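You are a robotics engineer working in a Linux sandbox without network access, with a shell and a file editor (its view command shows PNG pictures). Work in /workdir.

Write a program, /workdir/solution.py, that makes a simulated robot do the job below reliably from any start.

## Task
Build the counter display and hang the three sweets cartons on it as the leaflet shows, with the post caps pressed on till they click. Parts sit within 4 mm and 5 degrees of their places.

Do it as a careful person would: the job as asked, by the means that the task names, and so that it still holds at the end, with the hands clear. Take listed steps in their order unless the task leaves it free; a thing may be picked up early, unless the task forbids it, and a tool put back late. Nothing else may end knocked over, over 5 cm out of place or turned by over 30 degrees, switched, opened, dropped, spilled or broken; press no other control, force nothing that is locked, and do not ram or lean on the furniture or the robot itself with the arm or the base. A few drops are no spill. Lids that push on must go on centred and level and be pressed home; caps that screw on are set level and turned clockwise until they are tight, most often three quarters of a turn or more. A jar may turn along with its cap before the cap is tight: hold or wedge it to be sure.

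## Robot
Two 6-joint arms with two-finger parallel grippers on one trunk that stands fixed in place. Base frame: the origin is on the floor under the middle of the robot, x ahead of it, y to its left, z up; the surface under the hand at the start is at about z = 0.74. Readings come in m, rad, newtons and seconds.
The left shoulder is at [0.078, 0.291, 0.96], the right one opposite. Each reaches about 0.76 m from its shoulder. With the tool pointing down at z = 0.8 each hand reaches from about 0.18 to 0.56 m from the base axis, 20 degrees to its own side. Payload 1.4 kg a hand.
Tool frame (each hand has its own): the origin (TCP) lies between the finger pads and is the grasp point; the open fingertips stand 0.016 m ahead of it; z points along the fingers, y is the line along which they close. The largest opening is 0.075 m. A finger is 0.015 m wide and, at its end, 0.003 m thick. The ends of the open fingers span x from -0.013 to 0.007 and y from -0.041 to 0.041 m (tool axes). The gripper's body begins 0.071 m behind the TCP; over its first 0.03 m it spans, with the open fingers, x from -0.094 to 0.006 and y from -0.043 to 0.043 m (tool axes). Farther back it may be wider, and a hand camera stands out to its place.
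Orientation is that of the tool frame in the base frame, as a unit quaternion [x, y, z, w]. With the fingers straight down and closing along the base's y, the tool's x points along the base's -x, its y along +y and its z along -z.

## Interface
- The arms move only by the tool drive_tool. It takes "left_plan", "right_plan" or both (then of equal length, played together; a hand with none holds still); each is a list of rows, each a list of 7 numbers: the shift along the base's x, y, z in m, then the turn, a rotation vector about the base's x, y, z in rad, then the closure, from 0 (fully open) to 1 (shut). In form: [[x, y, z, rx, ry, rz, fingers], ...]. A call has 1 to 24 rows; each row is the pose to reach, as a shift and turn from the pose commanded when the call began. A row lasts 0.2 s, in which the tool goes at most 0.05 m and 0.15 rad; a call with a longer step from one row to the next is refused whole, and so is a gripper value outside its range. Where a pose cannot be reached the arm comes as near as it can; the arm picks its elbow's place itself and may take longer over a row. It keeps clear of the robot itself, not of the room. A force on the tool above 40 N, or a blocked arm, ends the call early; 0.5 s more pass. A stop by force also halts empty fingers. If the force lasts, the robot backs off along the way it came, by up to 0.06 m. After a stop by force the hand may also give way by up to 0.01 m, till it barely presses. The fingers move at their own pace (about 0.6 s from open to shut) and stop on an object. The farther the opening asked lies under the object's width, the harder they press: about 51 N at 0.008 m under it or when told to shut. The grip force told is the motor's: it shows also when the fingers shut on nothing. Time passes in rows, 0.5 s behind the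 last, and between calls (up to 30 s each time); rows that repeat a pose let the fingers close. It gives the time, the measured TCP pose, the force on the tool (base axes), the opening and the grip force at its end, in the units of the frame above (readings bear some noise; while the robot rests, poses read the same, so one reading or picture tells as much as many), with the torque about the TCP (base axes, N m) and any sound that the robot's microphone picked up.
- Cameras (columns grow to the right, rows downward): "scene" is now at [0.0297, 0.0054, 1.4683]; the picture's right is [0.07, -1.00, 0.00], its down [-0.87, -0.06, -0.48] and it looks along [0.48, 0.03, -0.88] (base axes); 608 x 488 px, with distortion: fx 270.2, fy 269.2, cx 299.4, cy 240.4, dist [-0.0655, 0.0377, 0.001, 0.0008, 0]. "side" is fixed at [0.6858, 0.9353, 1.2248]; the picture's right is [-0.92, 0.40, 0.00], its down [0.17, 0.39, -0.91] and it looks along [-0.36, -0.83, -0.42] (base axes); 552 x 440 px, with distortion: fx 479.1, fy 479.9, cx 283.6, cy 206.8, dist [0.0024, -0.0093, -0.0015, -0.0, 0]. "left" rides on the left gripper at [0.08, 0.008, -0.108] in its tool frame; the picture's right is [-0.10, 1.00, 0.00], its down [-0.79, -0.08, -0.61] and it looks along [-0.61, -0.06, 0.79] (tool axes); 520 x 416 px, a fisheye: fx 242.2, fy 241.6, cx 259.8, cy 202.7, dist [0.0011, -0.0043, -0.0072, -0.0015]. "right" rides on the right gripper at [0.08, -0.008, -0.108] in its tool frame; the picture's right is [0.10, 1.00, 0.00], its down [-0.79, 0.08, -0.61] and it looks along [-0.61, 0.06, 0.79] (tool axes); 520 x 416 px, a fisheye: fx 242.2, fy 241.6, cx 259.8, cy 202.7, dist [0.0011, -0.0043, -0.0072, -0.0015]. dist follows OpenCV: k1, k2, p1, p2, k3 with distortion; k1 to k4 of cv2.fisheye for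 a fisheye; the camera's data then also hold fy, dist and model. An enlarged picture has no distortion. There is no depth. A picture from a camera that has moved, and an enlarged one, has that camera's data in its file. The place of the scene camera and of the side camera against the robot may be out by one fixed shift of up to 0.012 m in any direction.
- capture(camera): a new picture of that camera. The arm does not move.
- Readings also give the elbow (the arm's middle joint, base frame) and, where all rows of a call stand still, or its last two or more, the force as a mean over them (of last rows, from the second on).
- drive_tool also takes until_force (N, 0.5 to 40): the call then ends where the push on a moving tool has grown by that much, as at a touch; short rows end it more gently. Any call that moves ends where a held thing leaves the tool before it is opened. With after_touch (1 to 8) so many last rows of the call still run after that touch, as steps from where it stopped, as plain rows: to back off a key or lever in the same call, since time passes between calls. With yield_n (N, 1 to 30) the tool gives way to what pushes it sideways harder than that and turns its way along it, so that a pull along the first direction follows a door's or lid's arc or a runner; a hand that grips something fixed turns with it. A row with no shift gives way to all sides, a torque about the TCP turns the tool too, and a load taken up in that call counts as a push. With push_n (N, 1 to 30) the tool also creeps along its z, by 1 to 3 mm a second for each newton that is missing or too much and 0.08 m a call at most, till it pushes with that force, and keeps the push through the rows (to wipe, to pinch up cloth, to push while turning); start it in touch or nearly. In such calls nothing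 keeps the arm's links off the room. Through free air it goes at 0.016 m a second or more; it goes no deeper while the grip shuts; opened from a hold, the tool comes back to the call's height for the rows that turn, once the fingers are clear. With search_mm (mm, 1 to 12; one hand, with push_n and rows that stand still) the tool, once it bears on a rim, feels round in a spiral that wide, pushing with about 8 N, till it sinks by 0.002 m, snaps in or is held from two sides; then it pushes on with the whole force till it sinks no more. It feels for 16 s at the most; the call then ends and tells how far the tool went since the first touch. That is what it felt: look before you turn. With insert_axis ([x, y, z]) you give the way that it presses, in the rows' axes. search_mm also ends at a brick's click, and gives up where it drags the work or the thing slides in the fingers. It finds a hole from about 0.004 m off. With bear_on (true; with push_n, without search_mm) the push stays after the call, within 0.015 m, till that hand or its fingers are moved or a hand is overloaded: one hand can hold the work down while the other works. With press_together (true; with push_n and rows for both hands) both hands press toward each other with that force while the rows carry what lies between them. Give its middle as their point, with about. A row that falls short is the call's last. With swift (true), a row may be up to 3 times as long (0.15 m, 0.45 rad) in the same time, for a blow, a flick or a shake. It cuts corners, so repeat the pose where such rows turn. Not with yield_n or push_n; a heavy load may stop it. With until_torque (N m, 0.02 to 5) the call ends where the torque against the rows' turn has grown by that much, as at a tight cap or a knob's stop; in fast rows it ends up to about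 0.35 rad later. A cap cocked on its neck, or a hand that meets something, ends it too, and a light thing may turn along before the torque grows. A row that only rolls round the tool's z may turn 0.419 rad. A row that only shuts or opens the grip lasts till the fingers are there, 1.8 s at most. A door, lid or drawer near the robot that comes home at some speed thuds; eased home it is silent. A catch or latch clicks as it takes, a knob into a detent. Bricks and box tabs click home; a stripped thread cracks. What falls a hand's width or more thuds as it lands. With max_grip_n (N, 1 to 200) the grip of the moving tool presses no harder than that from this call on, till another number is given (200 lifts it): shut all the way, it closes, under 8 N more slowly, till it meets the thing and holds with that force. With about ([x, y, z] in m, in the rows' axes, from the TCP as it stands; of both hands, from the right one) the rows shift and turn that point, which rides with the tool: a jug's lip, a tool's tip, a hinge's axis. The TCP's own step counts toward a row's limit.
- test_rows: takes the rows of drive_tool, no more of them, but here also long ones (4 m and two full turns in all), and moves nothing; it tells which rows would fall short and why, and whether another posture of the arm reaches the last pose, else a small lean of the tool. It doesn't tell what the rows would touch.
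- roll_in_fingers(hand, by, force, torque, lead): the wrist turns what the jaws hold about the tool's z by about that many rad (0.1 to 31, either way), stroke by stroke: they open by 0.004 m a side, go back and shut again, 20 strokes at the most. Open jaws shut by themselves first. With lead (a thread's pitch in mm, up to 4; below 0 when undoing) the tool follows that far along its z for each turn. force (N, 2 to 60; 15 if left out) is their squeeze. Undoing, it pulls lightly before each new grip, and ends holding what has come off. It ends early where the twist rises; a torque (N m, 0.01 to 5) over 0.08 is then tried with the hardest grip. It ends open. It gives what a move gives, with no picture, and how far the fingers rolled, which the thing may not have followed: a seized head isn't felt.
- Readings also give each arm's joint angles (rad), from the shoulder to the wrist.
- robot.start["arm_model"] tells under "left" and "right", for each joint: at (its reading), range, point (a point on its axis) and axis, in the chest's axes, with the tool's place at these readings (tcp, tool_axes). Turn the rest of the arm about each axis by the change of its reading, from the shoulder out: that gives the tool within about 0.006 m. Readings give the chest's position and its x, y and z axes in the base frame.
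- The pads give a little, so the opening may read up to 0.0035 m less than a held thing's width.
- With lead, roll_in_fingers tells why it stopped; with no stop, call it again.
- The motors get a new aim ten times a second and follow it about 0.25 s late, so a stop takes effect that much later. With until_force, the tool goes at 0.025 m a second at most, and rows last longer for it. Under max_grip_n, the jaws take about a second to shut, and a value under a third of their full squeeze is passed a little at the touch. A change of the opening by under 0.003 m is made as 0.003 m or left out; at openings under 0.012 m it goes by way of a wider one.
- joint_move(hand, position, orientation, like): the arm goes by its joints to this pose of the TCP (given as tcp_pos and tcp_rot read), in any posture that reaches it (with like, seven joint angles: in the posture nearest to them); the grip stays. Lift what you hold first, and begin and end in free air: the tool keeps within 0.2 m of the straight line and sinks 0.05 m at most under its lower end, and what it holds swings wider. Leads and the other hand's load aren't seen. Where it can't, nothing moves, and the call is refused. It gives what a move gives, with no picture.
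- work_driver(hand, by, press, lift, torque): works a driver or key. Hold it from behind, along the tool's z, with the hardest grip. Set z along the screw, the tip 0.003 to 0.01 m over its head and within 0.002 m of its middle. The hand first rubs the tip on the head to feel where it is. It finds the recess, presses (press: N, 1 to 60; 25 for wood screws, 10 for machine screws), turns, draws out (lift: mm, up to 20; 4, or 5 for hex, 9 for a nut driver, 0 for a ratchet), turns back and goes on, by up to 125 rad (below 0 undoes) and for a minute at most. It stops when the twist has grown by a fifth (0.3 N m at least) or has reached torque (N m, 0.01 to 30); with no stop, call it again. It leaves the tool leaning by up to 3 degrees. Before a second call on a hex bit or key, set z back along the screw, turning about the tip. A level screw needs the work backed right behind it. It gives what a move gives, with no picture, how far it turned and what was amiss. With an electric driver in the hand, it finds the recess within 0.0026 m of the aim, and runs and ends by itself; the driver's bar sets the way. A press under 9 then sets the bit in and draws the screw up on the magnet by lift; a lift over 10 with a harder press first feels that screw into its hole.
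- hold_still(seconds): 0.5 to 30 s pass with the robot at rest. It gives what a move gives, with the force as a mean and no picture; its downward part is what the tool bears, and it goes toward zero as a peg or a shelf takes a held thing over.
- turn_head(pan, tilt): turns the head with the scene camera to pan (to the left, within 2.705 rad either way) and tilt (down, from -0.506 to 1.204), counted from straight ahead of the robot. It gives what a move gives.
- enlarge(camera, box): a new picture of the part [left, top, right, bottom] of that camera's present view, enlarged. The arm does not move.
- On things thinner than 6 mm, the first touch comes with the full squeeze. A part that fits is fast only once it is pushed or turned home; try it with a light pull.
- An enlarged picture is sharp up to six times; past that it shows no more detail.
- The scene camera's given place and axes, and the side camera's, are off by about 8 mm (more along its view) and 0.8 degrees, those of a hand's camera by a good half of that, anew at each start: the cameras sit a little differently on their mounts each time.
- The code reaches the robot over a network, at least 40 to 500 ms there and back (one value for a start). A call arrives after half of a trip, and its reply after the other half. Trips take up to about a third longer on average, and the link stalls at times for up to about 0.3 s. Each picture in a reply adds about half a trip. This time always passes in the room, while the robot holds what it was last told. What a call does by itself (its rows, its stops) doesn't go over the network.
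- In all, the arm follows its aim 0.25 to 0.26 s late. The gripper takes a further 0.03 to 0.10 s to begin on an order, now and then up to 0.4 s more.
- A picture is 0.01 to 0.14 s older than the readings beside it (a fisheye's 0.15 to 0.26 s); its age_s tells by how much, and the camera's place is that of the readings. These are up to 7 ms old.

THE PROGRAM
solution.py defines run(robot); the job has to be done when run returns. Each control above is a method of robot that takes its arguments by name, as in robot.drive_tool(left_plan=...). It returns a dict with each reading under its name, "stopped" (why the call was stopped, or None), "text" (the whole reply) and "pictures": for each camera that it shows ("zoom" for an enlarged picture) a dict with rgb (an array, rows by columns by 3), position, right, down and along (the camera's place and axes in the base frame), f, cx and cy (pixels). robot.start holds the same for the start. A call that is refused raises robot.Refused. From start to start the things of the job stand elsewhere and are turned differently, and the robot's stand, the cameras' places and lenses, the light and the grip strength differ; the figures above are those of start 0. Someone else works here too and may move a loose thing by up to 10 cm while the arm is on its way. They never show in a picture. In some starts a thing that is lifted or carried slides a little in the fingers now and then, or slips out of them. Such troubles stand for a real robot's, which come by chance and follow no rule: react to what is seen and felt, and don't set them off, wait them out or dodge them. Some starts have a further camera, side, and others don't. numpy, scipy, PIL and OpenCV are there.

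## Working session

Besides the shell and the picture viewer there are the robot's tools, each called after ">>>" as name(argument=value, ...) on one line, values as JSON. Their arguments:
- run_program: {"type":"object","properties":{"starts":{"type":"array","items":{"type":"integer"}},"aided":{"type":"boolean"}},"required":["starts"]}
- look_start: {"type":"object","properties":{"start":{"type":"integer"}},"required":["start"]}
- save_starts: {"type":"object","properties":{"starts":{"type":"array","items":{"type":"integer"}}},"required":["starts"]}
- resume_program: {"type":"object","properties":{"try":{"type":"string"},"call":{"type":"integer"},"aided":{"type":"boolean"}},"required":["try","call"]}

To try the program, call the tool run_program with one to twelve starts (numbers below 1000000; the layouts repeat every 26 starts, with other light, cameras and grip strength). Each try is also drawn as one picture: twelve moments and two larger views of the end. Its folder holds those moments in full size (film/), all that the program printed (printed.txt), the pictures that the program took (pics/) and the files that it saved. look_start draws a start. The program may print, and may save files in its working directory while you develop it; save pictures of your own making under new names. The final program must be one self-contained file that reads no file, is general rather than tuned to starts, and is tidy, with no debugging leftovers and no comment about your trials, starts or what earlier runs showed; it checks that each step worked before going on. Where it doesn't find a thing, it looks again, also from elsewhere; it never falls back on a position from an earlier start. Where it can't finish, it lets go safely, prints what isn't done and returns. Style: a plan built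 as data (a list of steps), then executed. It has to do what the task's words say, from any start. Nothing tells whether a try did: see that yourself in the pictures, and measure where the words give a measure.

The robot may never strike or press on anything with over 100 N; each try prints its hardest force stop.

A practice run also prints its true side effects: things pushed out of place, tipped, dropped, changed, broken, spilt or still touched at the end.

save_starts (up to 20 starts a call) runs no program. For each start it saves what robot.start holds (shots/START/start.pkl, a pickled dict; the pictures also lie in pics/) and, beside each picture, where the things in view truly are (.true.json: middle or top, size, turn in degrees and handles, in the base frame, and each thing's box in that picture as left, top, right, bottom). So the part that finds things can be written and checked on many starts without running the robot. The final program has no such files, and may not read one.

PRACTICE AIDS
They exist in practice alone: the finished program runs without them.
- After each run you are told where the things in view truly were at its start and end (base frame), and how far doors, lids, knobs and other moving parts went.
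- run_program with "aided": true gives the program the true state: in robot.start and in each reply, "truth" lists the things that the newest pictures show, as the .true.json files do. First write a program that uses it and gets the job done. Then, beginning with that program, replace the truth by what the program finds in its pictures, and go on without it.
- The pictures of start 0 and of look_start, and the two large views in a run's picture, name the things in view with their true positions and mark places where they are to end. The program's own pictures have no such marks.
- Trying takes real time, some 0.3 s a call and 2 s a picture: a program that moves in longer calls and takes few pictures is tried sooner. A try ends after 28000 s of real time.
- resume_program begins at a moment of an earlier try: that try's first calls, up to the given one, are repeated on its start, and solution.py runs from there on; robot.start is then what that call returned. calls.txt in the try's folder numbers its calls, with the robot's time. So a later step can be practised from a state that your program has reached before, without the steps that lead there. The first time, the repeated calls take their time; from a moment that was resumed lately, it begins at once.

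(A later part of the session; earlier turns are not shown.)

```bash
cd /workdir; sed -n 280,430p src/g_job.py
```

```text
    def __init__(self, rig, eyes):
        self.rig, self.eyes, self.world, self.hands = rig, eyes, rig.world, rig.hands

    def holder(self, part):
        return next((hand for hand in self.hands if hand.part is part), None)

    @contextlib.contextmanager
    def trying(self, place, grasp):
        """Notes a grasp at a place if it ends in trouble, so that the next try differs."""
        try:
            yield
        except Trouble:
            self.world.failures.append((grasp.hand, place @ grasp.tool))
            raise

    def close_in(self, hand, part, grasp, back):
        """From the stand-off to the grasp; shuts the fingers."""
        T = part.pose @ grasp.tool
        hand.aim = hand.read
        self.eyes.earlier.pop(part, None)
        stopped = hand.slide(T @ pose(0.8 * back), T, until_force=12)
        if not stopped and hand.off(T) < 8 * MM:
            hand.settle(T, 1.3 * MM)
            if np.ptp(part.shape.corners @ part.pose[2, :3]) < 8 * MM:
                hand.press(T, 2)
        if hand.off(T) < 5 * MM and hand.take(part, grasp):
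            return
        hand.slide(T @ pose(back))
        raise Trouble(f"the {hand.name} hand did not get hold of the {part.name}")

    def pick(self, hand, part, grasp):
        """Takes a part out of its seat, unless a close look shows that it lies otherwise than the grasp needs."""
        self.hands[1 - hand.index].park()
        back = self.world.reach(part, replace(part.seat, pose=part.pose), grasp[None])[1][0]
        expected = part.pose
        hand.travel_to(part.pose @ grasp.tool @ pose(back), opening(grasp.width))
        self.eyes.measure(hand, part, apply(part.pose, grasp.tool[:3, 3]))
        seat = replace(part.seat, pose=part.pose)
        if same_pose(part, expected, part.pose, 2 * MM, 2.5 * DEG) or (
                same_pose(part, expected, part.pose, 8 * MM, 12 * DEG) and np.isfinite(self.world.reach(part, seat, grasp[None])[0][0])):
            self.close_in(hand, part, grasp, back)
            *way, last = [T @ grasp.tool for T in seat.poses()[1:]]
            hand.slide(*way, self.with_headroom(hand, last))
            self.secure(hand)

    def secure(self, hand):
        """Measures how a part is held, and gets it clear of its seat even if it has slid down in the fingers."""
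        for _ in range(0 if self.eyes.present(hand) else 3):
            self.eyes.check_hold(hand)
            if not hand.lift_clear():
                break

    def with_headroom(self, hand, T):
        """Tool pose T, raised as far as the arm can go toward the height by which the part may slide down in the fingers."""
        poses = pose(np.linspace(0, HEADROOM.get(hand.part.kind, 0), 5)[:, None] * MM * Z) @ T
        q = hand.arm.solve(poses)
        clear = hand.arm.gap(q, hand.grasp.width, self.world.planes(hand.index, [hand.part]), hand.load)
        easy = (hand.arm.slack(q) > 2 * LEAST_SLACK) & (clear > min(clear[0] - MM, 0.01))
        return poses[np.append(easy[1:], False).argmin()]

    def hand_over(self, giver, leg):
        part, taker = giver.part, self.hands[1 - giver.index]
        taker.park()
        giver.travel_to(leg.seat.pose @ giver.grasp.tool)
        self.eyes.check_hold(giver)
        back = self.world.meeting(part, leg.seat.pose, leg.taker, leg.grasp)[1]
        away = self.world.meeting(part, leg.seat.pose, leg.grasp, leg.taker)[1]
        taker.travel_to(part.pose @ leg.taker.tool @ pose(back), opening(leg.taker.width))
        spots = [ball(apply(part.pose, leg.taker.tool[:3, 3]), 0.05)]
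        if self.rig.look(taker, {part: doubt(part, pose(part.shape.centre), sigmas(3, 2.5))}, spots)[0][part] < SURE:
            raise Trouble(f"the {taker.name} hand does not see the {part.name}")
        self.close_in(taker, part, leg.taker, back)
        giver.let_go()
        giver.slide(giver.tool @ pose(away))
        giver.park()
        self.secure(taker)

    def line_up(self, hand, seat, nudge):
        """Brings the held part to the start of its way into a seat. Gives the tool's poses along that way."""
        for _ in range(4):
            if self.eyes.present(hand):
                hand.travel_to(self.world.as_built(seat).poses()[-1] @ hand.grasp.tool)
            if seat.name != "table":
                self.eyes.check_hold(hand, seat)
            way = [at(*nudge) @ T @ hand.grasp.tool for T in self.world.as_built(seat).poses()[::-1]]
            if hand.arm.slack(hand.arm.solve(np.array(way))).min() < -0.015:
                raise Trouble(f"the {hand.part.name} has turned too far in the fingers")
            corners = apply(inv(hand.grasp.tool), hand.part.shape.corners)
            heights = corners @ way[0][2, :3]
            near = hand.off(way[0], corners) < 7 * MM
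            hand.settle(way[0], (1.2 if seat.mouth else 3) * MM, corners[heights < heights.min() + 0.02])
            if near and (hand.shown or hand.part.kind not in TELLING_SIDE):
                break
        return way

    @staticmethod
    def rub(hand, T, radius, lift):
        """Moves the part round in a circle, lift mm higher than tool pose T has it, and ends at T."""
        middle = pose(apply(T @ inv(hand.grasp.tool), hand.part.shape.centre))
        hand.slide(*[middle @ at(radius * np.cos(a), radius * np.sin(a), lift) @ turn(Z, 0.4 * radius * np.cos(3 * a)) @ inv(middle) @ T
                     for a in np.arange(9) * np.pi / 4], T)

    def pass_rim(self, hand, seat, way):
        """Lowers the part a little past the seat's rim. While it catches there, it is rubbed round in wider circles."""
        depth = min(12, seat.mouth + 1)
        T = at(z=seat.mouth - depth - seat.way[0][2]) @ way[-2]
        hand.slide(*way[1:-1], T, step=0.008)
        for radius in (2.5, 4.5, None):
            sunk = depth - hand.above(T) / MM
            TRACE.say("probe", round(sunk, 1))  # DEV
            if sunk > min(6, seat.mouth / 2.5):
                return True
            if radius:
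                self.rub(hand, T, radius, max(depth - 6, 0))
        return False

    def enter(self, hand, seat, way):
        """Takes the part along the way into the seat. Tells whether it went in."""
        if seat.mouth:
            if not self.pass_rim(hand, seat, way):
                return False
        elif len(way) > 2:
            if hand.slide(*way[1:-1], until_force=6) or hand.off(way[-2]) > 6 * MM:
                return False
            hand.settle(way[-2], 1.3 * MM)
        if seat.way == HOOK_WAY:
            self.find_notch(hand, way[-1])
            return self.eyes.astride(hand, seat)
        end = self.stop_short(hand, way[-1]) if seat.name.startswith("grooves") else way[-1]
        stopped = hand.slide(end, until_force=10)
        for force in (2, 5):
            if not stopped and hand.above(end) > 2.5 * MM:
                hand.press(end, force)
        TRACE.say("entered", round(hand.above(end) / MM, 1), "short", round((end - way[-1])[2, 3] / MM))  # DEV
        return hand.above(end) < (15 if seat.name == "table" else 25 if hand.part.kind == "post" else 5) * MM

    def stop_short(self, hand, T):
        """Tool pose T, raised if the hand, as it now holds the panel, would come down on a post."""
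        poses = pose(np.arange(0, 13, 2)[:, None] * MM * Z) @ T
        clear = hand.arm.gap(hand.arm.solve(poses), opening(hand.grasp.width), self.world.planes(hand.index, [hand.part]))
        return poses[np.minimum(clear, MM).argmax()]

    @staticmethod
    def find_notch(hand, T):
        """Lowers a hook whose lip is behind the board. While it lands on a tooth, it is lifted and tried to the side."""
        hand.slide(T, step=0.005)
        for aside in (0, 1.3, -1.3, 2.4, -2.4):
            TRACE.say("entered", round(hand.above(T) / MM, 1), (1000 * step_between(T, hand.tool)).round(1))  # DEV
            if hand.above(T) < 4 * MM:
                break
            hand.slide(at(0, aside, 11) @ T)
```

```bash
cd /workdir; sed -n 1,400p src/c_planning.py
```

```text
from b_shapes import *  # DEV


# ---------------------------------------------------------------- grasps

@dataclass
class Grasps:
    """Ways to hold a part, as parallel arrays."""
    tool: np.ndarray    # the tool's pose in the part's frame
    width: np.ndarray
    force: np.ndarray
    cost: np.ndarray
    hand: np.ndarray    # index into HANDS
    leeway: np.ndarray  # how much of the safety margins may be used up, once the grasp has been taken

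    def __getitem__(self, i):
        return Grasps(*(a[i] for a in vars(self).values()))

    def __len__(self):
        return len(self.cost)

    def some(self, count, rng):
        """At most count of them: half are the cheapest, the others are drawn by lot."""
        order = np.argsort(self.cost)
        rng.shuffle(order[count // 2:])
        return self[order[:count]]

    def also(self, other):
        return Grasps(*(np.concatenate(pair) for pair in zip(vars(self).values(), vars(other).values())))

    @property
    def skew(self):
        """The angle between the pads and the faces of the part that they hold."""
        return np.arccos(np.abs(self.tool[..., :3, 1]).max(-1).clip(0, 1))

    def plus(self, cost):
        """Those that have a finite further cost, with that added."""
        return replace(self, cost=self.cost + cost)[np.isfinite(self.cost + cost)]


def pinches(point, axis, width, force, cost=0.0, depth=8, step=15, tilt=0):
    """Grasps that close along axis with the pads' middle at point, from all sides and either way round."""
    first = np.roll(axis, 1)
    frames = [rot(axis, a * DEG) @ np.array([np.cross(s * axis, first), s * axis, first]).T
              for a in range(0, 360, step) for s in (1, -1)]
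    return [(at(*point) @ turn(Y, tilt) @ pose(R=R) @ at(-1, 0, -depth), width * MM, force, cost) for R in frames]


TEETH = [(s * y, width, cost) for s in (1, -1) for y, width, cost in ((35, 49, 0), (97.25, 33.5, 4))]    # of the notched pegboard


def by_the_tips(T, width, force, cost):
    """A grasp of a panel, drawn back so that the fingertips end just short of the far face, on which it may be lying."""
    side = np.sign(T[0, 2])
    beyond = (side * apply(T, np.array(rect((-5, 7), span(width / MM / 2 + 10), 16)) * MM)[:, 0]).max() / MM - 2.3
    return at(-side * beyond, 0, 0.6) @ T, width, force, cost + 1.5


def panel_pinches(height):
    rows = [p for y in (0, 30, -30, 60, -60) for p in pinches((0, y, height - 14), X, 6, 50, abs(y) / 100)]
    if height < 75:
        for y, tilt in [*itertools.product((0, 30, -30), (0, 7, -7, 14, -14)), *[(y, 0) for y in (55, -55, 80, -80)]]:
            width = height * np.cos(tilt * DEG) + 6 * abs(np.sin(tilt * DEG))
            rows += [p for p in pinches((0, y, height / 2), Z, width, 25, abs(y) / 60 + abs(tilt) / 20, depth=2, tilt=tilt)
                     if abs(p[0][1, 2]) < 0.55]
    else:
        for (y, width, cost), lean, half in itertools.product(TEETH, range(-90, 91, 10), (0, 180)):
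            R = rot(Z, half * DEG) @ rot(Y, -lean * DEG) @ DOWN
            edge = ((-3 if half else 3, y, 77.8), (-7, 0, -13)) if lean > 0 else ((0, y, 77.8), (5 if lean else -1, 0, -16))
            rows.append((at(*edge[0], R=R) @ at(*edge[1]), width * MM, 50, cost + abs(lean - 80) / 60))
    return rows + [by_the_tips(*row) for row in rows if abs(row[0][0, 2]) > 0.7 and abs(row[0][0, 1]) < 0.01]


def hook_pinches():
    """By the peg, best at a slant from which the hand's camera still sees the hook's plate, or by the top."""
    by_peg = [(at(z=-30) @ turn(X, roll) @ T, width, force, cost + abs(roll) / 40 + 3 * ramp(T[0, 2], 0.68, 0.45))
              for x in (-22, -29, -36) for roll in (0, 30, -30, 60, -60, 90)
              for T, width, force, cost in pinches((x, 0, -0.5), Y, 4, 50, -(x + 22) / 30, depth=7, step=15 if roll else 5)]
    return by_peg + pinches((0, 0, -5), X, 13.4, 50, 0.3, step=10)


PINCHES = {
    "post": lambda: [p for z in range(25, 230, 20) for axis, width, cost in ((Y, 24, 0), (X, 20, 1))
                     for p in pinches((0, 0, z), axis, width, 50, cost + abs(z - 125) / 100, depth=5)],
    "plain": lambda: panel_pinches(70),
    "notched": lambda: panel_pinches(85),
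    "sign": lambda: panel_pinches(50),
    "hook": hook_pinches,
    "cap": lambda: [p for z in (7.5, 9.5, 11) for axis, width in ((Y, 29), (X, 25))
                    for p in pinches((0, 0, z), axis, width, 30, z / 15 - 0.5, depth=10, step=10)],
    "carton": lambda: [p for z in (22, 38) for x in (0, 8, -8) for p in pinches((x, 0, z), Y, 52, 12, abs(x) / 30, depth=6, step=10)]
    + [p for p in pinches((0, 0, 36), X, 34, 12, 0.5, depth=6, step=10)]
    + [p for p in pinches((0, 0, 90), X, 3, 15, 1.0, depth=8) if p[0][2, 2] < -0.7],
}


# Blocks (mm) within the parts that the fingers can close on: the axes to close along, the skew (degrees) and force they bear.
BLOCKS = {
    "post": [((span(10), span(12), (50, 200)), (0, 1), 15, 50)],
    "plain": [((span(3), span(80), (0, 70)), (0, 2, 2), 15, 30)],
    "notched": [((span(3), span(110), (0, 75)), (0,), 10, 50), *[((span(3), span(24.5, y), (77, 85)), (1,), 8, 50) for y in (35, -35)]],
    "sign": [((span(3), span(80), (0, 50)), (0, 2, 2), 15, 30)],
    "hook": [(((-6.7, -3.7), span(10), (-40, 0)), (0, 1), 15, 30), ((span(6.7), span(10), (-17, 4)), (0, 1), 25, 30),
             (((-50, -10), span(2), span(2, -30)), (1, 2), 45, 50)],
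    "cap": [((span(12.5), span(14.5), (0, 15)), (0, 1, 0, 1, 2), 40, 20)],
    "carton": [((span(17), span(26), (0, 52)), (0, 1, 1), 28, 12), ((span(1.5), span(24), (68, 96)), (0,), 15, 15)],
}


def random_grasps(kind, rng, n):
    """Grasps anywhere on the part's blocks and from any side, also askew."""
    blocks = [(np.array(size).T * MM, np.eye(3)[k], skew, force) for size, axes, skew, force in BLOCKS[kind] for k in axes]
    pick = rng.integers(len(blocks), size=n)
    size, axis, skew, force = (np.array(a)[pick] for a in zip(*blocks))
    skew = skew * DEG * rng.random(n)
    extent = size[:, 1] - size[:, 0]
    shift = (extent - 6 * MM).clip(0) * rng.uniform(-0.5, 0.5, (n, 3)) * (1 - axis)
    y = rng.choice([-1, 1], (n, 1)) * unit(axis + np.tan(skew)[:, None] * unit(np.cross(axis, rng.normal(size=(n, 3)))))
    z = unit(np.cross(y, rng.normal(size=(n, 3))))
    tool = pose(size.mean(1) + shift, np.stack([np.cross(y, z), y, z], -1)) @ pose(rng.uniform([-3, 0, -12], [1, 0, -5], (n, 3)) * MM)
    width = np.minimum((np.abs(y) * extent).sum(1), (extent * axis).sum(1) / np.cos(skew) + 0.015 * np.tan(skew))
    cost = 2 + 5 * skew + norm(size.mean(1) + shift - SHAPES[kind].centre, axis=1) / SHAPES[kind].radius
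    return Grasps(tool, width, force, cost, rng.integers(2, size=n), 0 * cost)[width < OPEN - 4 * MM]


def hand_gap(T, width, planes):
    return np.min([gap(shape, poses, planes) for shape, poses in hand_bodies(T, width)], axis=0)


def lowest(bodies):
    """The height of the lowest point of shapes at their poses."""
    return np.min([(T[..., 2, :3] @ shape.corners.T).min(-1) + T[..., 2, 3] - shape.pad for shape, T in bodies], axis=0)


def fitting(kind, grasps):
    """Those grasps in which nothing but the pads touches the part."""
    return grasps[hand_gap(grasps.tool, grasps.width + 4 * MM, SHAPES[kind].planes) > 0.5 * MM]


def all_grasps(kind):
    tool, width, force, cost = (np.array(a * 2) for a in zip(*PINCHES[kind]()))
    return fitting(kind, Grasps(tool, width, force, cost, np.arange(len(cost)) // (len(cost) // 2), 0 * cost))


def fingertip_presses(point):
    """Tool poses with the lowest corner of the shut fingertips on a point (mm), the steepest being the cheapest."""
    lean, heading, roll = (a.ravel() for a in np.meshgrid(range(0, 61, 10), range(0, 360, 20), range(0, 360, 45)))
    R = rot(Z, heading * DEG) @ rot(Y, lean * DEG) @ rot(Z, roll * DEG) @ DOWN
    tips = np.array(rect((-5, 7), span(3), 16)) * MM
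    weight = np.exp(-R[:, 2] @ tips.T / MM)
    tool = at(*point) @ pose(R=R) @ pose(-weight @ tips / weight.sum(1, keepdims=True))
    fit = R[:, 2, 0] < np.sin(35 * DEG)
    tool, cost = np.tile(tool[fit], (2, 1, 1)), np.tile(lean[fit] / 30, 2)
    return Grasps(tool, 0 * cost, 0 * cost, cost, np.arange(len(cost)) // fit.sum(), 0 * cost)


def opening(width):
    return np.clip(width + 0.013, 0.016, OPEN)


# ---------------------------------------------------------------- parts and their seats

@dataclass
class Seat:
    """A place where a part stays by itself, with the way out of it as shifts (mm) from there."""
    name: str
    pose: np.ndarray
    way: tuple
    cost: float = 0.0
    mates: tuple = ()   # the seats of the parts that make this one
    mouth: float = 0    # how far (mm) above the seat the part first meets a rim that it has to pass

    def poses(self):
        leaning = self.pose @ HOOK_LEAN if self.way == HOOK_WAY else self.pose
        return [self.pose] + [at(*shift) @ leaning for shift in self.way]


@dataclass(eq=False)
class Part:
    name: str
    kind: str
    pose: np.ndarray
    seat: Seat = None
    colour: str = None
    clicked: bool = False
    belief: float = 0.0     # how strongly the pictures have shown that it is the way round that its pose says
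    missed: tuple = ()      # the spots at which a close look did not find it
    last: np.ndarray = None     # the pose of its middle when it first got lost since it was last taken

    @property
    def shape(self):
        return SHAPES[self.kind]

    @property
    def middle(self):
        return apply(self.pose, self.shape.centre)

    def lay(self, T, seat=None):
        self.pose, self.seat = T, seat or resting(T)

    def lose(self):
        self.last = self.pose @ pose(self.shape.centre) if self.last is None else self.last
        self.pose, self.seat, self.belief = None, None, 0.0


def up(*heights):
    return tuple((0, 0, z) for z in heights)


# A hook goes on with its top leaning toward the board, so that its lip is sure to pass behind.
HOOK_WAY, HOOK_LEAN = ((0, 0, 26), (-12, 0, 32)), at(0.8, 0, -17) @ turn(Y, 4.5) @ at(z=17)
PEG_WAY = ((0, 0, 7), (-12, 0, 7), (-22, 0, 12), (-42, 0, 12))
SEAT_LIST = [
    Seat("mat", at(), ()),
    *[Seat(f"holder {i}", at(x, y, 0), up(50), mouth=30) for i, (x, y) in enumerate(HOLDERS)],
    *[Seat(f"rack {kind}", at(x, RACK_Y, 0), up(37), mouth=17) for kind, x in RACKS.items()],
    *[Seat(f"rail {i}", at(0, y, RAIL_TOP), HOOK_WAY, mouth=17) for i, y in enumerate(RAIL_Y)],
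    *[Seat(f"socket {i}", at(POST_X, s * POST_Y, 10), up(50), mates=("mat",), mouth=35) for i, s in enumerate((1, -1))],
    *[Seat(f"grooves {kind}", at(POST_X, 0, z), up(POST_TOP + 12 - z), mates=("socket 0", "socket 1"), mouth=POST_TOP - z)
      for kind, z in (("plain", 45), ("notched", 115), ("sign", 200))],
    *[Seat(f"notch {i}", at(POST_X, y, 192), HOOK_WAY, mates=("grooves notched",), mouth=17) for i, y in enumerate(NOTCHES)],
    *[Seat(f"top {i}", at(POST_X, s * POST_Y, POST_TOP - 8), up(20), mates=(f"socket {i}",), mouth=8) for i, s in enumerate((1, -1))],
    *[Seat(f"peg {i}", at(POST_X - 37, y, 76), PEG_WAY, mates=(f"notch {i}",)) for i, y in enumerate(NOTCHES)],
]
SEATS = {seat.name: seat for seat in SEAT_LIST}


def resting(T, cost=0.0):
    return Seat("table", T, up(35), cost)


def dropped(shape, xy, R):
    """Poses with the shape's middle over xy, lowered until it touches the table, the mat or what is fixed on it."""
    T = pose(np.c_[xy, np.zeros(len(xy))], R) @ pose(-shape.centre)
    P = apply(T, np.vstack([shape.corners, shape.points[::3]]))
    floor = np.full(P.shape[:2], TABLE_Z * MM)
    for hull in MAT.hulls + STANDS.hulls + FOOT.hulls:
        low, high = hull.min(0), hull.max(0)
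        if (xy.min(0) - shape.radius < high[:2]).all() and (xy.max(0) + shape.radius > low[:2]).all():
            floor = np.maximum(floor, np.where(((P[..., :2] > low[:2]) & (P[..., :2] < high[:2])).all(-1), high[2], -1))
    T[:, 2, 3] += (floor - P[..., 2]).max(1)
    return T


def half_turn(axis, z=0):
    return at(z=z) @ turn(axis, 180) @ at(z=-z)


SAME = {kind: [np.eye(4), half_turn(Z)] for kind in SHAPES}
SAME["hook"] = [np.eye(4)]
SAME["post"] += [half_turn(X, 125), half_turn(Y, 125)]
TURNED_OVER = {"cap": half_turn(X, 7.6), "sign": half_turn(X, 25)}
TELLING_SIDE = {"hook": Y, "cap": Z}
SET_DOWN = {"cap": [at(), at(z=12.5) @ turn(Y, 90) @ at(z=-7.5), at(z=14.5) @ turn(X, 90) @ at(z=-7.5)],
            "carton": [at(), at(z=17) @ turn(Y, 90) @ at(z=-40)]}
TAKES = {"foot": ("mat",), "post": ("holder", "socket"), "hook": ("rail", "notch"), "cap": ("top",), "carton": ("peg",),
         **{kind: (f"rack {kind}", f"grooves {kind}") for kind in RACKS}}
LANE = Shape(solid(box((-250, 0), span(50), (-60, 150))), spacing=1000)


def same_pose(part, A, B, shift, angle):
    """Whether two poses put the part, or the part turned so that it looks the same, in one place."""
    centre = pose(part.shape.centre)
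    steps = np.array([step_between(A @ same @ centre, B @ centre) for same in SAME[part.kind]])
    return ((norm(steps[:, :3], axis=1) < shift) & (norm(steps[:, 3:], axis=1) < angle)).any()


def variants(kind, seat):
    """The seat for each way round that the part may sit in it. A panel may be let go a little above its end."""
    drops = (0, 14, 24) if seat.name.startswith("grooves") else (0,)
    return [replace(seat, pose=at(z=d) @ seat.pose @ same, way=tuple((x, y, z - d) for x, y, z in seat.way), cost=seat.cost + d / 20, mouth=seat.mouth - d)
            for d in drops for same in SAME[kind]]


# ---------------------------------------------------------------- what an arm can do

class Arm:
    """An arm's true kinematics in the kit frame, as far as the pictures have shown them."""

    def __init__(self, name, kit):
        self.name, self.side = name, 1 if name == "left" else -1
        self.shoulder = pose([0.06, 0.3 * self.side, 0.96])
        self.base = inv(kit) @ self.shoulder
        self.offset = np.zeros(6)

    def solve(self, T):
        return joints_for(self.side, inv(self.base) @ T)

    def frames(self, q):
        return [self.base @ F for F in links(self.side, q)]

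    def slack(self, q):
        """How far joint angles stay from their limits and from the straight elbow."""
        read = q - self.offset
        room = np.minimum(read - JOINT_LOW, JOINT_HIGH - read)
        room[..., 2] = np.minimum((np.minimum(q, read)[..., 2] - FORE_ANGLE - 0.1) / 2, 2.6 - read[..., 2])
        return room.min(-1)

    def bodies(self, q, width):
        F = self.frames(q)
        return list(zip(LIMBS, F)) + hand_bodies(F[-1], width)

    def gap(self, q, width, planes, load=None):
        """Clearance at each posture q; load: a held shape and its pose in the tool's frame."""
        bodies = self.bodies(q, width)[1:]
        if load:
            bodies.append((load[0], bodies[3][1] @ load[1]))
        with_shoulder = np.concatenate([planes, planes_of([(LIMBS[0], self.base)])])
        told = self.shoulder @ np.array(links(self.side, q - self.offset))
        return np.min([gap(shape, T, with_shoulder if k > 1 else planes) for k, (shape, T) in enumerate(bodies)]
                      + [gap(shape, T, GUARD.planes) for shape, T in [(LIMBS[3], told[3]), *hand_bodies(told[-1], width)]], axis=0)


# ---------------------------------------------------------------- choosing grasps

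REGRASP = 3.0
LEAST_SLACK = 0.03
BACK_SHIFTS = [rot(Y, a * DEG) @ (-Z * d * MM) for a, d in ((0, 45), (35, 45), (-35, 45), (0, 75), (70, 45), (0, 30), (-70, 45))]


def exposure(P):
    """A cost for holding a part at these points: from over the table's edge or the display, it would fall badly."""
    return 3 * ramp(P[:, 0], -0.1, -0.22) + ramp(P[:, 0], -0.07, -0.02) * ramp(np.abs(P[:, 1]), 0.22, 0.16) + 2 * P[:, 2]


def poses_of(seats):
    return np.array([seat.pose for seat in seats]).reshape(-1, 4, 4)


def hopeful(costs, count):
    """The indices of the lowest finite costs."""
    return np.argsort(costs)[:min(np.isfinite(costs).sum(), count)]


@dataclass
class Leg:
    """What to do with a held part: put it into a seat, or hold it out in the air for the other hand's grasp."""
    cost: float
    grasp: Grasps
    seat: Seat
    taker: Grasps = None
    final: bool = False


class World:
    """The arms, the parts and the furniture."""

    def __init__(self, kit):
        self.parts = []
        self.rng = np.random.default_rng(0)
        self.seed = 0           # plans drawn with one seed agree with each other
        self.failures = []      # hands and tool poses with which something went wrong
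        self.grasps = {kind: all_grasps(kind) for kind in PINCHES}
        self.place(kit)

    def place(self, kit):
        """Sets the kit frame's pose in the robot's base frame."""
        self.kit = kit
        self.arms = [Arm(name, kit) for name in HANDS]

    def lots(self, draw=0):
        return np.random.default_rng([self.seed, draw])

    def furniture(self):
        return [(shape, np.eye(4)) for shape in (TABLE, MAT, STANDS, ROOM)] + [(TRUNK, inv(self.kit))]

    def standing(self, without=()):
        """All bodies but the table and the mat."""
        return self.bodies(without)[2:]

    def bodies(self, without=()):
        return self.furniture() + [(p.shape, p.pose) for p in self.parts if p not in without and p.pose is not None]

    def loose(self):
        return [p for p in self.parts if p.seat and p.seat.name == "table"]

    def in_seat(self, name):
        return next((p for p in self.parts if p.seat and p.seat.name == name), None)

    def mates(self, seat):
        return [part for name in seat.mates if (part := self.in_seat(name))]

    def as_built(self, seat):
        """The seat, moved along with the parts that make it."""
        mates = self.mates(seat)
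        if not mates:
            return seat
        ideal, real = (np.vstack([apply(T(p), p.shape.corners) for p in mates]) for T in (lambda p: p.seat.pose, lambda p: p.pose))
        R = Rotation.align_vectors(real - real.mean(0), ideal - ideal.mean(0))[0].as_matrix()
        return replace(seat, pose=pose(real.mean(0) - R @ ideal.mean(0), R) @ seat.pose)

    def sits_well(self, part):
        shift, angle = (6, 15) if part.kind == "cap" else (3.5, 4.5)
        return same_pose(part, self.as_built(part.seat).pose, part.pose, shift * MM, angle * DEG)

    def planes(self, hand, without=()):
        """What this hand has to keep clear of, with the other arm parked."""
        return planes_of(self.bodies(without) + self.arms[1 - hand].bodies(PARKED, OPEN))

    def misgiving(self, place, grasps):
```

```bash
cd /workdir; sed -n 400,763p src/c_planning.py
```

```text
    def misgiving(self, place, grasps):
        """A cost for each grasp that would bring a hand to about where it has failed before."""
        cost = np.zeros(len(grasps))
        for hand, T in self.failures if len(grasps) else ():
            cost += 1.2 * (grasps.hand == hand) * np.exp(-norm(step_between(T, place @ grasps.tool) / sigmas(30, 20), axis=1) ** 2)
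        return cost

    def reach(self, part, seat, grasps, without=()):
        """The cost of each grasp at a seat (inf if it cannot be had), and the shift by which the open hand backs off."""
        cost, back = np.full(len(grasps), np.inf), np.zeros((len(grasps), 3))
        stops = seat.poses()
        way = np.concatenate([seat.pose[None]] + [straight(a, b, 0.03) for a, b in zip(stops, stops[1:])])
        others = planes_of((p.shape, p.pose) for p in self.loose() if p is not part and p not in without)
        if gap(part.shape, way[-1:], others).min() < 0:
            return cost, back
        for hand, arm in enumerate(self.arms):
            i = np.flatnonzero(grasps.hand == hand)
            q = arm.solve(way @ grasps.tool[i, None])
            slack = np.where(np.abs(np.diff(q, axis=1)).max((1, 2)) < 0.7, arm.slack(q).min(1) + 10 * grasps.leeway[i], -1)
            i, q, slack = (a[slack > LEAST_SLACK] for a in (i, q, slack))
            if not len(i):
                continue
            planes = self.planes(hand, (part, *without))
            clear = arm.gap(q[:, 0], opening(grasps.width[i]), planes) + grasps.leeway[i]
            i, q, slack, clear = (a[clear > 0] for a in (i, q, slack, clear))
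            if not len(i):
                continue
            further = arm.gap(q.reshape(-1, 6), np.repeat(grasps.width[i], len(way)), planes).reshape(len(i), -1)
            clear = np.minimum(clear, further.min(1) + grasps.leeway[i])
            i, slack, clear = (a[clear > 0] for a in (i, slack, clear))
            ease, back[i] = self.back_off(arm, part.shape, seat.pose, grasps[i], planes)
            cost[i] = ease + 0.05 / slack + 3 * MM / (clear + 1.5 * MM)
        return cost + self.misgiving(seat.pose, grasps), back

    @staticmethod
    def back_off(arm, shape, place, grasps, planes):
        """The best straight way for the open hand away from a part: its cost, and the shift in the tool's frame."""
        cost, back = np.full(len(grasps), np.inf), np.zeros((len(grasps), 3))
        own = planes_of([(shape, place)])
        for k, shift in enumerate(BACK_SHIFTS):
            i = np.flatnonzero(cost > 0.5 + 0.1 * k)
            if not len(i):
                break
            q = arm.solve(place @ grasps.tool[i, None] @ pose(np.array([0, 0.25, 0.5, 1])[:, None] * shift))
            slack = np.where(np.abs(np.diff(q, axis=1)).max((1, 2)) < 0.7, arm.slack(q).min(1) + 10 * grasps.leeway[i], -1)
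            i, q = i[slack > LEAST_SLACK], q[slack > LEAST_SLACK, 1:]
            if not len(i):
                continue
            clear = arm.gap(q.reshape(-1, 6), np.repeat(opening(grasps.width[i]), 3), np.concatenate([planes, own])).reshape(-1, 3)
            clear += grasps.leeway[i, None]
            new = np.where((clear.min(1) > 0) & (clear[:, 2] > 4 * MM), 0.1 * k + 4 * MM / np.maximum(clear[:, 2], MM), np.inf)
            i, new = i[new < cost[i]], new[new < cost[i]]
            cost[i], back[i] = new, shift
        return cost, back

    def at_seats(self, part, seats, grasps, without):
        """For each grasp the cost at the best of the seats, and that seat's index."""
        costs = np.array([self.reach(part, seat, grasps, without)[0] + seat.cost for seat in seats])
        return costs.min(0), costs.argmin(0)

    def pickups(self, part, without=()):
        """The grasps with which a part can be taken from where it is. Odd ones are sought where the usual ones are few."""
        def possible(grasps):
            return grasps.plus(self.reach(part, replace(part.seat, pose=part.pose), grasps, without)[0])

        found = possible(self.grasps[part.kind])
        if len(found) < 8 and part.seat.name == "table":
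            grasps = random_grasps(part.kind, self.lots(), 120000)
            grasps = grasps[np.isfinite(self.hopes(part.pose[None], grasps, LEAST_SLACK, TABLE_Z * MM)[0])]
            grasps = grasps[hand_gap(part.pose @ grasps.tool, opening(grasps.width), MAT.planes) > 0]
            found = found.also(possible(fitting(part.kind, grasps[:3000])))
        return found

    def enders(self, part, goal, without=()):
        """The grasps with which a part can be brought into the goal seat."""
        grasps = self.grasps[part.kind]
        return grasps.plus(self.at_seats(part, variants(part.kind, goal), grasps, without)[0])

    def built(self, kinds=("post", "hook", *RACKS)):
        """The world as it will be when the parts of these kinds are in the display, with no loose things."""
        later = copy.copy(self)
        later.parts = [p for p in self.parts if p.kind not in (*kinds, *SET_DOWN)]
        later.parts += [Part(kind, kind, seat.pose, seat) for kind in kinds for seat in SEAT_LIST if seat.name.startswith(TAKES[kind][-1])]
        return later

    def hardship(self, part):
        """How hard a part is to pick up: the mean cost of the few best grasps."""
        return np.sort(np.r_[self.pickups(part).cost, [9] * 6])[:6].mean()

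    def asides(self, part, goal):
        """Legs that bring a loose part to where it is out of the way and can still be had once the display stands."""
        later, rng = self.built(), self.lots()
        seats, starts, ends = self.spare_seats(part, rng), self.pickups(part).some(80, rng), later.enders(part, goal).some(120, rng)
        lanes = [(LANE, at(y=y)) for y in (-80, 80)] + [(LANE, p.pose) for p in self.parts if p.seat and p.seat.name.startswith("rail")]
        room = np.array([gap(part.shape, poses_of(seats), planes_of([lane])) for lane in lanes])
        extra = [s.cost for s in seats] + 2 * (1 - room / FAR).clip(0, 1.5).sum(0)
        hope = extra + sum((self.hopes(poses_of(seats), g) + g.cost).min(1, initial=np.inf) for g in (starts, ends))
        legs = []
        for k in hopeful(hope, 80):
            before = starts.cost + self.reach(part, seats[k], starts)[0]
            cost = before.min() + extra[k]
            if np.isfinite(cost) and np.isfinite(cost := cost + (ends.cost + later.reach(part, seats[k], ends)[0]).min()):
                legs.append(Leg(cost, starts[before.argmin()], seats[k], final=True))
            if len(legs) == 8:
                break
        return sorted(legs, key=lambda leg: leg.cost)

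    def riddance(self, part, grasp, blind):
        """The best way to be rid of a held part: into a spare seat, or else onto the mat as flat as the hand can lay it."""
        tilts = rot(X, np.array([0, 15, -15, 30, -30]) * DEG)[:, None] @ rot(Y, np.arange(-60, 61, 15) * DEG)
        faces = pose(R=tilts.reshape(-1, 3, 3) @ DOWN @ grasp.tool[:3, :3].T) @ pose(-part.shape.centre)
        faces[:, 2, 3] -= np.minimum(lowest([(part.shape, faces)]), lowest(hand_bodies(faces @ grasp.tool, opening(grasp.width))) - MM)
        faces = faces[np.argsort(apply(faces, part.shape.centre)[:, 2])]
        for seats in [self.spare_seats(part, self.rng)] * (not blind) + [self.free_spots(part, faces[:n], self.rng) for n in (3, 12, 45)]:
            for k in hopeful(self.hopes(poses_of(seats), grasp[None])[:, 0] + [s.cost for s in seats], 60):
                if np.isfinite(self.reach(part, seats[k], grasp[None])[0][0]):
                    return Leg(0, grasp, seats[k])

    def route(self, part, starts, goal, without=()):
        """The first leg of the cheapest way to bring a part, held with one of the starts, into the goal seat."""
        if not len(starts):
            return None
        seats = variants(part.kind, goal)
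        cost, which = self.at_seats(part, seats, starts, without)
        cost[(starts.skew > 16 * DEG) & bool(goal.mates)] = np.inf
        i = (starts.cost + cost).argmin()
        best = Leg(starts.cost[i] + cost[i], starts[i], seats[which[i]], final=True)
        if best.cost > starts.cost.min() + REGRASP + 1 and len(ends := self.enders(part, goal, without)):
            for draw, between in enumerate((0, 300, 500)):
                best = Router(self, part, without, starts, ends, between, self.lots(draw)).first_leg(best)
                if np.isfinite(best.cost):
                    break
        return best if np.isfinite(best.cost) else None

    def spare_seats(self, part, rng):
        """Free places where the part can be put down for a while."""
        if part.kind not in SET_DOWN:
            return [v for s in self.free_seats(part) if not s.name.startswith("grooves") for v in variants(part.kind, s)[:2]]
        first, *others = SET_DOWN[part.kind]
        return self.free_spots(part, np.array([first] + [face @ same for face in others for same in SAME[part.kind]]), rng)

    def free_seats(self, part):
        """The seats for parts of this kind that are complete and hold no other part."""
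        return [s for s in SEAT_LIST if s.name.startswith(TAKES[part.kind]) and self.in_seat(s.name) in (None, part)
                and len(self.mates(s)) == len(s.mates)]

    def free_spots(self, part, faces, rng, n=2500):
        """Clear places on the mat for the part, lying as one of the faces say; the first is preferred."""
        face = rng.integers(len(faces), size=n) * (rng.random(n) < 0.6)
        spots = rng.uniform([MAT_X[0] + 40, MAT_Y[0] + 30, 0], [MAT_X[1] - 40, MAT_Y[1] - 30, 0], (n, 3)) * MM
        T = pose(spots, rot(Z, rng.uniform(0, 2 * np.pi, n))) @ faces[face]
        planes = planes_of(self.bodies([part]))
        beside = planes[(planes @ np.array([0, 0, -0.02, 1])).max(1) > 0.021]
        free = gap(part.shape, T, beside) > 0.018
        return [resting(t, 0.5 * (f > 0)) for t, f in zip(T[free], face[free])]

    def hopes(self, places, grasps, slack=2 * LEAST_SLACK, floor=0.0):
        """A quick guess at the cost of each grasp at each of the part's poses, from the joints' limits and the floor alone."""
        cost = np.full((len(places), len(grasps)), np.inf)
        for hand, arm in enumerate(self.arms):
            g = np.flatnonzero(grasps.hand == hand)
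            T = places[:, None] @ grasps.tool[g]
            room = arm.slack(arm.solve(T))
            p, k = np.nonzero(room > slack)
            above = lowest(hand_bodies(T[p, k], opening(grasps.width[g[k]]))) > floor
            cost[p, g[k]] = np.where(above, 0.1 / room[p, k], np.inf)
        return cost

    def showing(self, part, grasp, start, eye, n=20000):
        """A posture near start in which a held part turns its telling side to the eye, and the hand's camera sees the mat."""
        arm, planes = self.arms[grasp.hand], self.planes(grasp.hand, [part])
        middles = apply(inv(self.kit), self.rng.uniform([0.22, -0.22, 0.92], [0.45, 0.22, 1.17], (n, 3)))
        places = pose(middles, Rotation.random(n, self.rng).as_matrix()) @ pose(-part.shape.centre)
        tools = places @ grasp.tool
        q = arm.solve(tools)
        facing = np.abs((places[:, :3, :3] @ TELLING_SIDE[part.kind] * unit(eye - middles)).sum(1))
        astray = 1 + (tools[:, :3, :3] @ HAND_SIGHT * unit(middles)).sum(1)
        cost = 8 * np.abs(facing - 0.8) + 2 * astray + 2 * norm((q - start) * LEVER, axis=1) + exposure(middles) / 2
        cost[arm.slack(q) < 0.12] = np.inf
        best = hopeful(cost, 150)
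        best = best[arm.gap(q[best], grasp.width, planes, (part.shape, inv(grasp.tool))) > 0.025]
        covered = [hidden(apply(places[k], part.shape.points), eye, planes_of(arm.bodies(q[k], grasp.width)), -MM).mean() for k in best]
        return q[best[(cost[best] + 6 * np.array(covered)).argmin()]] if len(best) else start

    def vantage(self, hand, mount, points, odds, n=20000):
        """The posture from which a hand's camera best sees the points, going by their odds; and how well it does."""
        arm, planes = self.arms[hand], self.planes(hand)
        R = Rotation.random(n, self.rng).as_matrix()
        R = R[R[:, 2, 2] < -0.45]
        aims = points[self.rng.choice(len(points), len(R), p=odds / odds.sum())]
        cameras = pose(aims - R[..., 2] * self.rng.uniform(0.22, 0.4, (len(R), 1)), R)
        q = arm.solve(cameras @ inv(mount))
        cameras, q = (a[arm.slack(q) > 0.12] for a in (cameras, q))
        seen = apply(inv(cameras), points)
        worth = odds * ramp(unit(seen)[..., 2], 0.65, 0.85) * ramp(norm(seen, axis=2), 0.55, 0.25)
        best = np.argsort(-worth.sum(1))[:400]
        best = self.rng.permutation(best[arm.gap(q[best], OPEN, planes) > 0.025])[:40]
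        merits = [worth[k] @ ~hidden(points, cameras[k, :3, 3], planes_of(self.standing() + arm.bodies(q[k], OPEN))) for k in best]
        return (q[best[np.argmax(merits)]], max(merits)) if merits else (PARKED, 0)

    def meeting(self, part, place, mine, other, without=()):
        """Cost and back-off shift for one hand of a handover while the other holds the part at place."""
        arm, second = self.arms[mine.hand], self.arms[other.hand]
        planes = planes_of(self.bodies([part, *without]) + second.bodies(second.solve(place @ other.tool), opening(other.width)))
        clear = arm.gap(arm.solve(place @ mine.tool)[None], opening(mine.width), planes)[0]
        cost, back = self.back_off(arm, part.shape, place, mine[None], planes)
        return (cost + self.misgiving(place, mine[None]))[0] + (0.008 / clear if clear > 0.006 else np.inf), back[0]


class Router:
    """Seeks the cheapest chain of set-downs and handovers from one of the start grasps to one of the end grasps.

    Each link has a guessed cost at first, and is checked in full only once it lies on the best chain.
    """

    def __init__(self, world, part, without, starts, ends, between, rng):
        self.world, self.part, self.without = world, part, without
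        starts, ends, usual = starts.some(80, rng), ends.some(120, rng), world.grasps[part.kind]
        self.grasps = grasps = starts.also(usual[rng.permutation(len(usual))[:between]]).also(ends)
        self.is_start, self.is_end = np.arange(len(grasps)) < len(starts), np.arange(len(grasps)) >= len(grasps) - len(ends)
        self.seats = world.spare_seats(part, rng)
        self.at_seat = world.hopes(poses_of(self.seats), grasps)
        self.passing = np.full((len(grasps), len(grasps)), np.inf)
        self.seat_checked, self.meetings = np.zeros(len(self.seats), bool), {}
        if between or part.kind not in SET_DOWN:
            middles = apply(inv(world.kit), rng.uniform([0.25, -0.15, 0.93], [0.44, 0.2, 1.12], (1500, 3)))
            places = pose(middles, Rotation.random(len(middles), rng).as_matrix()) @ pose(-part.shape.centre)
            self.places = places[gap(part.shape, places, planes_of(world.bodies([part, *without]))) >= 0.03]
            self.in_air = world.hopes(self.places, grasps) + (part.kind in SET_DOWN) + exposure(apply(self.places, part.shape.centre))[:, None] / 4
            for a in np.flatnonzero(~self.is_end):
                b = np.flatnonzero(~self.is_start & (grasps.hand != grasps.hand[a]))
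                b = b[hand_gap(grasps.tool[b], opening(grasps.width[b]), planes_of(hand_bodies(grasps.tool[a], opening(grasps.width[a])))) > 0.008]
                there = self.in_air[np.isfinite(self.in_air[:, a])]
                self.passing[a, b] = (there[:, a, None] + there[:, b]).min(0, initial=np.inf)

    def best_chain(self, distrust):
        """The cheapest chain's cost and its links (grasp, seat or None, next grasp); unchecked links cost distrust more."""
        at_seat = self.at_seat + distrust / 2 * ~self.seat_checked[:, None]
        passing = self.passing + distrust
        for a, b in self.meetings:
            passing[a, b] = self.passing[a, b]
        to_go = np.where(self.is_end, 0, np.inf)
        while True:
            taking = np.where(self.is_start, np.inf, REGRASP + self.grasps.cost + to_go)
            by_seat = at_seat + ((at_seat + taking).min(1) + [s.cost for s in self.seats])[:, None]
            by_air = passing + taking
            shorter = np.minimum(by_seat.min(0, initial=np.inf), by_air.min(1))
            if not (shorter < to_go).any():
                break
            to_go = np.minimum(to_go, shorter)
        total = np.where(self.is_start, self.grasps.cost + to_go, np.inf)
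        links, a = [], total.argmin()
        while np.isfinite(total.min()) and not self.is_end[a]:
            seat = None if by_air[a].min() == to_go[a] else by_seat[:, a].argmin()
            links.append((a, seat, (by_air[a] if seat is None else at_seat[seat] + taking).argmin()))
            a = links[-1][2]
        return total.min(), links

    def check(self, a, seat, b):
        """Puts a link's true cost in place of the guess. Grasps that disappoint are trusted less elsewhere."""
        world, grasps = self.world, self.grasps
        if seat is not None:
            g = np.isfinite(self.at_seat[seat])
            self.at_seat[seat, g] = world.reach(self.part, self.seats[seat], grasps[g], self.without)[0]
            self.seat_checked[seat] = True
            self.at_seat[np.ix_(~self.seat_checked, g & np.isinf(self.at_seat[seat]))] += 0.05
            return
        hope = self.in_air[:, a] + self.in_air[:, b]
        for k in hopeful(hope, 3):
            cost = hope[k] + sum(world.meeting(self.part, self.places[k], grasps[i], grasps[j], self.without)[0] for i, j in ((a, b), (b, a)))
            if np.isfinite(cost):
                break
        else:
            self.passing[a] += 0.1
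            self.passing[:, b] += 0.1
        self.passing[a, b], self.meetings[a, b] = cost, Seat("air", self.places[k], ())

    def first_leg(self, rival):
        """The first leg of the best chain that holds up, or the rival leg if there is no cheaper one."""
        for distrust in np.r_[0.5 + 0.04 * np.arange(150), 1e3]:
            cost, links = self.best_chain(distrust)
            if cost >= min(rival.cost, 1e3):
                break
            unchecked = [(a, seat, b) for a, seat, b in links if not ((a, b) in self.meetings if seat is None else self.seat_checked[seat])]
            if not unchecked:
                a, seat, b = links[0]
                return Leg(cost, self.grasps[a], *((self.meetings[a, b], self.grasps[b]) if seat is None else (self.seats[seat],)))
            self.check(*unchecked[0])
        return rival


# ---------------------------------------------------------------- finding ways

LEVER = np.array([0.5, 0.5, 0.4, 0.3, 0.25, 0.15])     # about how far the arm's parts move for a radian of each joint


class Wayfinder:
    """Finds postures between which an arm can move straight, by growing a tree of ways from either end."""

    def __init__(self, arm, rng, ends, clearance):
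        self.arm, self.rng, self.ends, self.clearance = arm, rng, np.array(ends), clearance
        self.end_gaps = clearance(self.ends)
        self.slack = min(arm.slack(self.ends).min() - 0.01, 0.1)
        self.room = FAR / 2

    def advance(self, a, b, partly=False):
        """The share of each straight way from a to b that is free, or 0 unless partly. Near the ends, less room will do."""
        count = (norm((b - a) * LEVER, axis=1) / 0.012).astype(int) + 1
        owner = np.repeat(np.arange(len(b)), count)
        steps = np.arange(len(owner)) - np.repeat(np.cumsum(count) - count, count)
        q = b[owner] - (1 - (steps + 1) / count[owner])[:, None] * (b - a)[owner]
        needed = (self.end_gaps - 0.002 + 0.06 * norm((q[:, None] - self.ends) * LEVER, axis=2)).min(1).clip(None, self.room)
        free = count.copy()
        for batch in (steps % 9 == 5, (steps % 3 == 2) & (steps % 9 != 5), steps % 3 != 2):
            k = np.flatnonzero(batch & (steps < free[owner]))
            k = k[self.clearance(q[k]) < needed[k]]
            np.minimum.at(free, owner[k], steps[k] * partly)
        return free / count

    def aims(self, tree, n=14):
        """Random postures: some a little back, up or aside from the tree's tips, some round the straight way."""
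        rng, tips = self.rng, np.array([tree[k][-1] for k in self.rng.integers(len(tree), size=n)])
        T, moves = self.arm.frames(tips)[-1], rng.normal(size=(n, 6)) * sigmas(50, 10) * rng.random((n, 1))
        moves[:, :3] += rng.uniform(-0.08, 0.16, (n, 1)).clip(0) * T[:, 2, :3] - rng.uniform(-0.08, 0.16, (n, 1)).clip(0) * Z
        wide = self.ends[0] + rng.uniform(-0.2, 1.2, (n, 1)) * np.diff(self.ends, axis=0) + rng.normal(size=(n, 6)) * rng.uniform(0.05, 0.7, (n, 1))
        aims = np.vstack([self.arm.solve(T @ twist(moves)), wide])
        return aims[self.arm.slack(aims) > self.slack]

    def grow(self, tree, aims, most):
        """Lengthens the ways of a tree toward the aims. Gives those that got there, by the aim's index."""
        tips = np.array([way[-1] for way in tree])
        distance = norm((aims[:, None] - tips) * LEVER, axis=2)
        nearest, far = distance.argmin(1), distance.min(1) + 1e-9
        a, limit = tips[nearest], np.minimum(1, most / far)
        share = limit * self.advance(a, a + limit[:, None] * (aims - a), partly=True)
        ways = [tree[k] + [q] for k, q in zip(nearest, a + share[:, None] * (aims - a))]
        tree += [way for way, gained in zip(ways, share * far) if gained > 0.012]
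        return {k: ways[k] for k in np.flatnonzero(share == 1)}

    def shortened(self, way):
        """The way with its corners cut, and in the opposite direction."""
        points = np.vstack([np.linspace(a, b, int(norm((b - a) * LEVER) / 0.06) + 2)[1:] for a, b in zip(way, way[1:])])
        short = [way[0]]
        while len(points):
            farthest_first = np.array_split(np.arange(len(points))[::-1], len(points) // 5 + 1)
            k = next((k for some in farthest_first for k in some[self.advance(short[-1], points[some]) == 1]), 0)
            short, points = short + [points[k]], points[k + 1:]
        return short[::-1]

    def find(self):
        trees = [[self.ends[0]]], [[self.ends[1]]]
        for k, room in enumerate(np.linspace(0.027, 0.004, 40)):
            self.room = min(room, FAR / 2)
            if self.advance(self.ends[0], self.ends[1:])[0] == 1:
                return self.ends
            tree, other = trees[k % 2], trees[1 - k % 2]
            old = len(tree)
            self.grow(tree, self.aims(tree), 0.25)
            fresh = tree[old:] or tree[:1]
            ways = [fresh[i] + way[-2::-1] for i, way in self.grow(other, np.array([way[-1] for way in fresh]), np.inf).items()]
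            if ways:
                way = min(ways, key=lambda way: norm(np.diff(way, axis=0) * LEVER, axis=1).sum())
                return self.shortened(self.shortened(way[::-1] if k % 2 else way))
        return None
```

```bash
cd /workdir; (OMP_NUM_THREADS=1 timeout 3000 python3 -u dev/bench2.py 0 5 13 > /tmp/b2a.txt 2>&1 &) ; nproc; sed -n 1,60p dev/bench2.py | cut -c1-200
```

```text
2
# whole job logic with a perfect fake robot
from bench1 import loose_of,layout,kit_of
import sys,time
from g_job import *
import g_job,f_robot,tracing
log=[]
class Quiet:
    def __getattr__(s,k): return lambda *a,**kw:None
    def say(s,*a):
        if a[0] in('behind','blocker','TROUBLE'): log.append('<%s>'%' '.join(map(str,a)).replace('\n',' ')[-160:])
    def leg(s,h,part,leg):
        if leg is not None and h.holder(part) and (not leg.final or leg.cost>4): log.append('%s:%s>%s(%.0f)'%(part.name.split()[0],HANDS[leg.grasp.hand][0],leg.seat.name,leg.cost))
g_job.print=lambda *a:None
g_job.TRACE=f_robot.TRACE=Quiet()
class FCal:
    def __init__(s,arm): s.arm=arm
    def true_joints(s,r): return r
    def read_joints(s,r): return r
    def tool(s,r): return s.arm.frames(r)[-1]
class FHand(Hand):
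    read=None
    def __init__(s,rig,i):
        s.rig,s.index,s.name,s.arm=rig,i,HANDS[i],rig.world.arms[i];s.calibration=FCal(s.arm);s.local=np.eye(4);s.read=s.aim=PARKED;s.closure=0;s.part=s.grasp=None;s.w=None;s.shown=False
    def reading(s,w): return s.w if s.closure==1 else (1-s.closure)*OPEN
    def drive(s,postures,**o):
        s.read=s.aim=postures[-1];s.rig.rows+=len(postures)+2.5*(1+len(postures)//24)
        if s.part: s.part.pose=s.tool@inv(s.grasp.tool)
    def press(s,T,f): s.rig.clicks+=1
    def fingers(s,c,**o): s.closure=c
    def take(s,part,g): s.w=float(g.width);return Hand.take(s,part,g)
class FRig:
    def __init__(s,K):
        s.world=World(K);s.world.parts=[Part(n,k,SEATS[t].pose,SEATS[t],c) for n,k,c,t in PACKED];s.hands=[FHand(s,0),FHand(s,1)];s.clicks=0;s.rows=0;s.head=inv(K)@at(30,5,1468)
    def look(s,h,doubts=(),spots=(),unsure=()): s.rows+=8;return {p:1 for p in doubts},[]
g_job.Rig=FRig
for m in ('survey','glance','recognise','seek_in_hand','tell_way_round'): setattr(Eyes,m,lambda *a,**k:None)
Job.inspect=lambda s:[h.park() for h in s.hands]
_find=Wayfinder.find
def find(s):
    t=time.time();r=_find(s)
    if s.room<.0199 or time.time()-t>4: log.append('<path %.0fs room %.0f n%s>'%(time.time()-t,s.room*1e3,r is not None and len(r)))
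    return r
Wayfinder.find=find
def make(i):
    tr=layout(i);K=kit_of(tr);job=Job(K,PLAN);w=job.world;w.parts=w.parts[:9]+loose_of(tr,K)
    for p in w.parts[9:]: p.name=p.name.replace('post ','')
    return job
if __name__=='__main__':
    for i in map(int,sys.argv[1:]):
        log.clear();t=time.time();job=make(i);job.execute();K=job.world.kit
        print(i,'(%.3f %.2f)'%tuple(K[:2,3]),'%.0fs rows %.0fs'%(time.time()-t,job.rig.rows*.2),*log,'UNDONE %s'%job.undone()[0].goal if job.undone() else '',flush=True)
```

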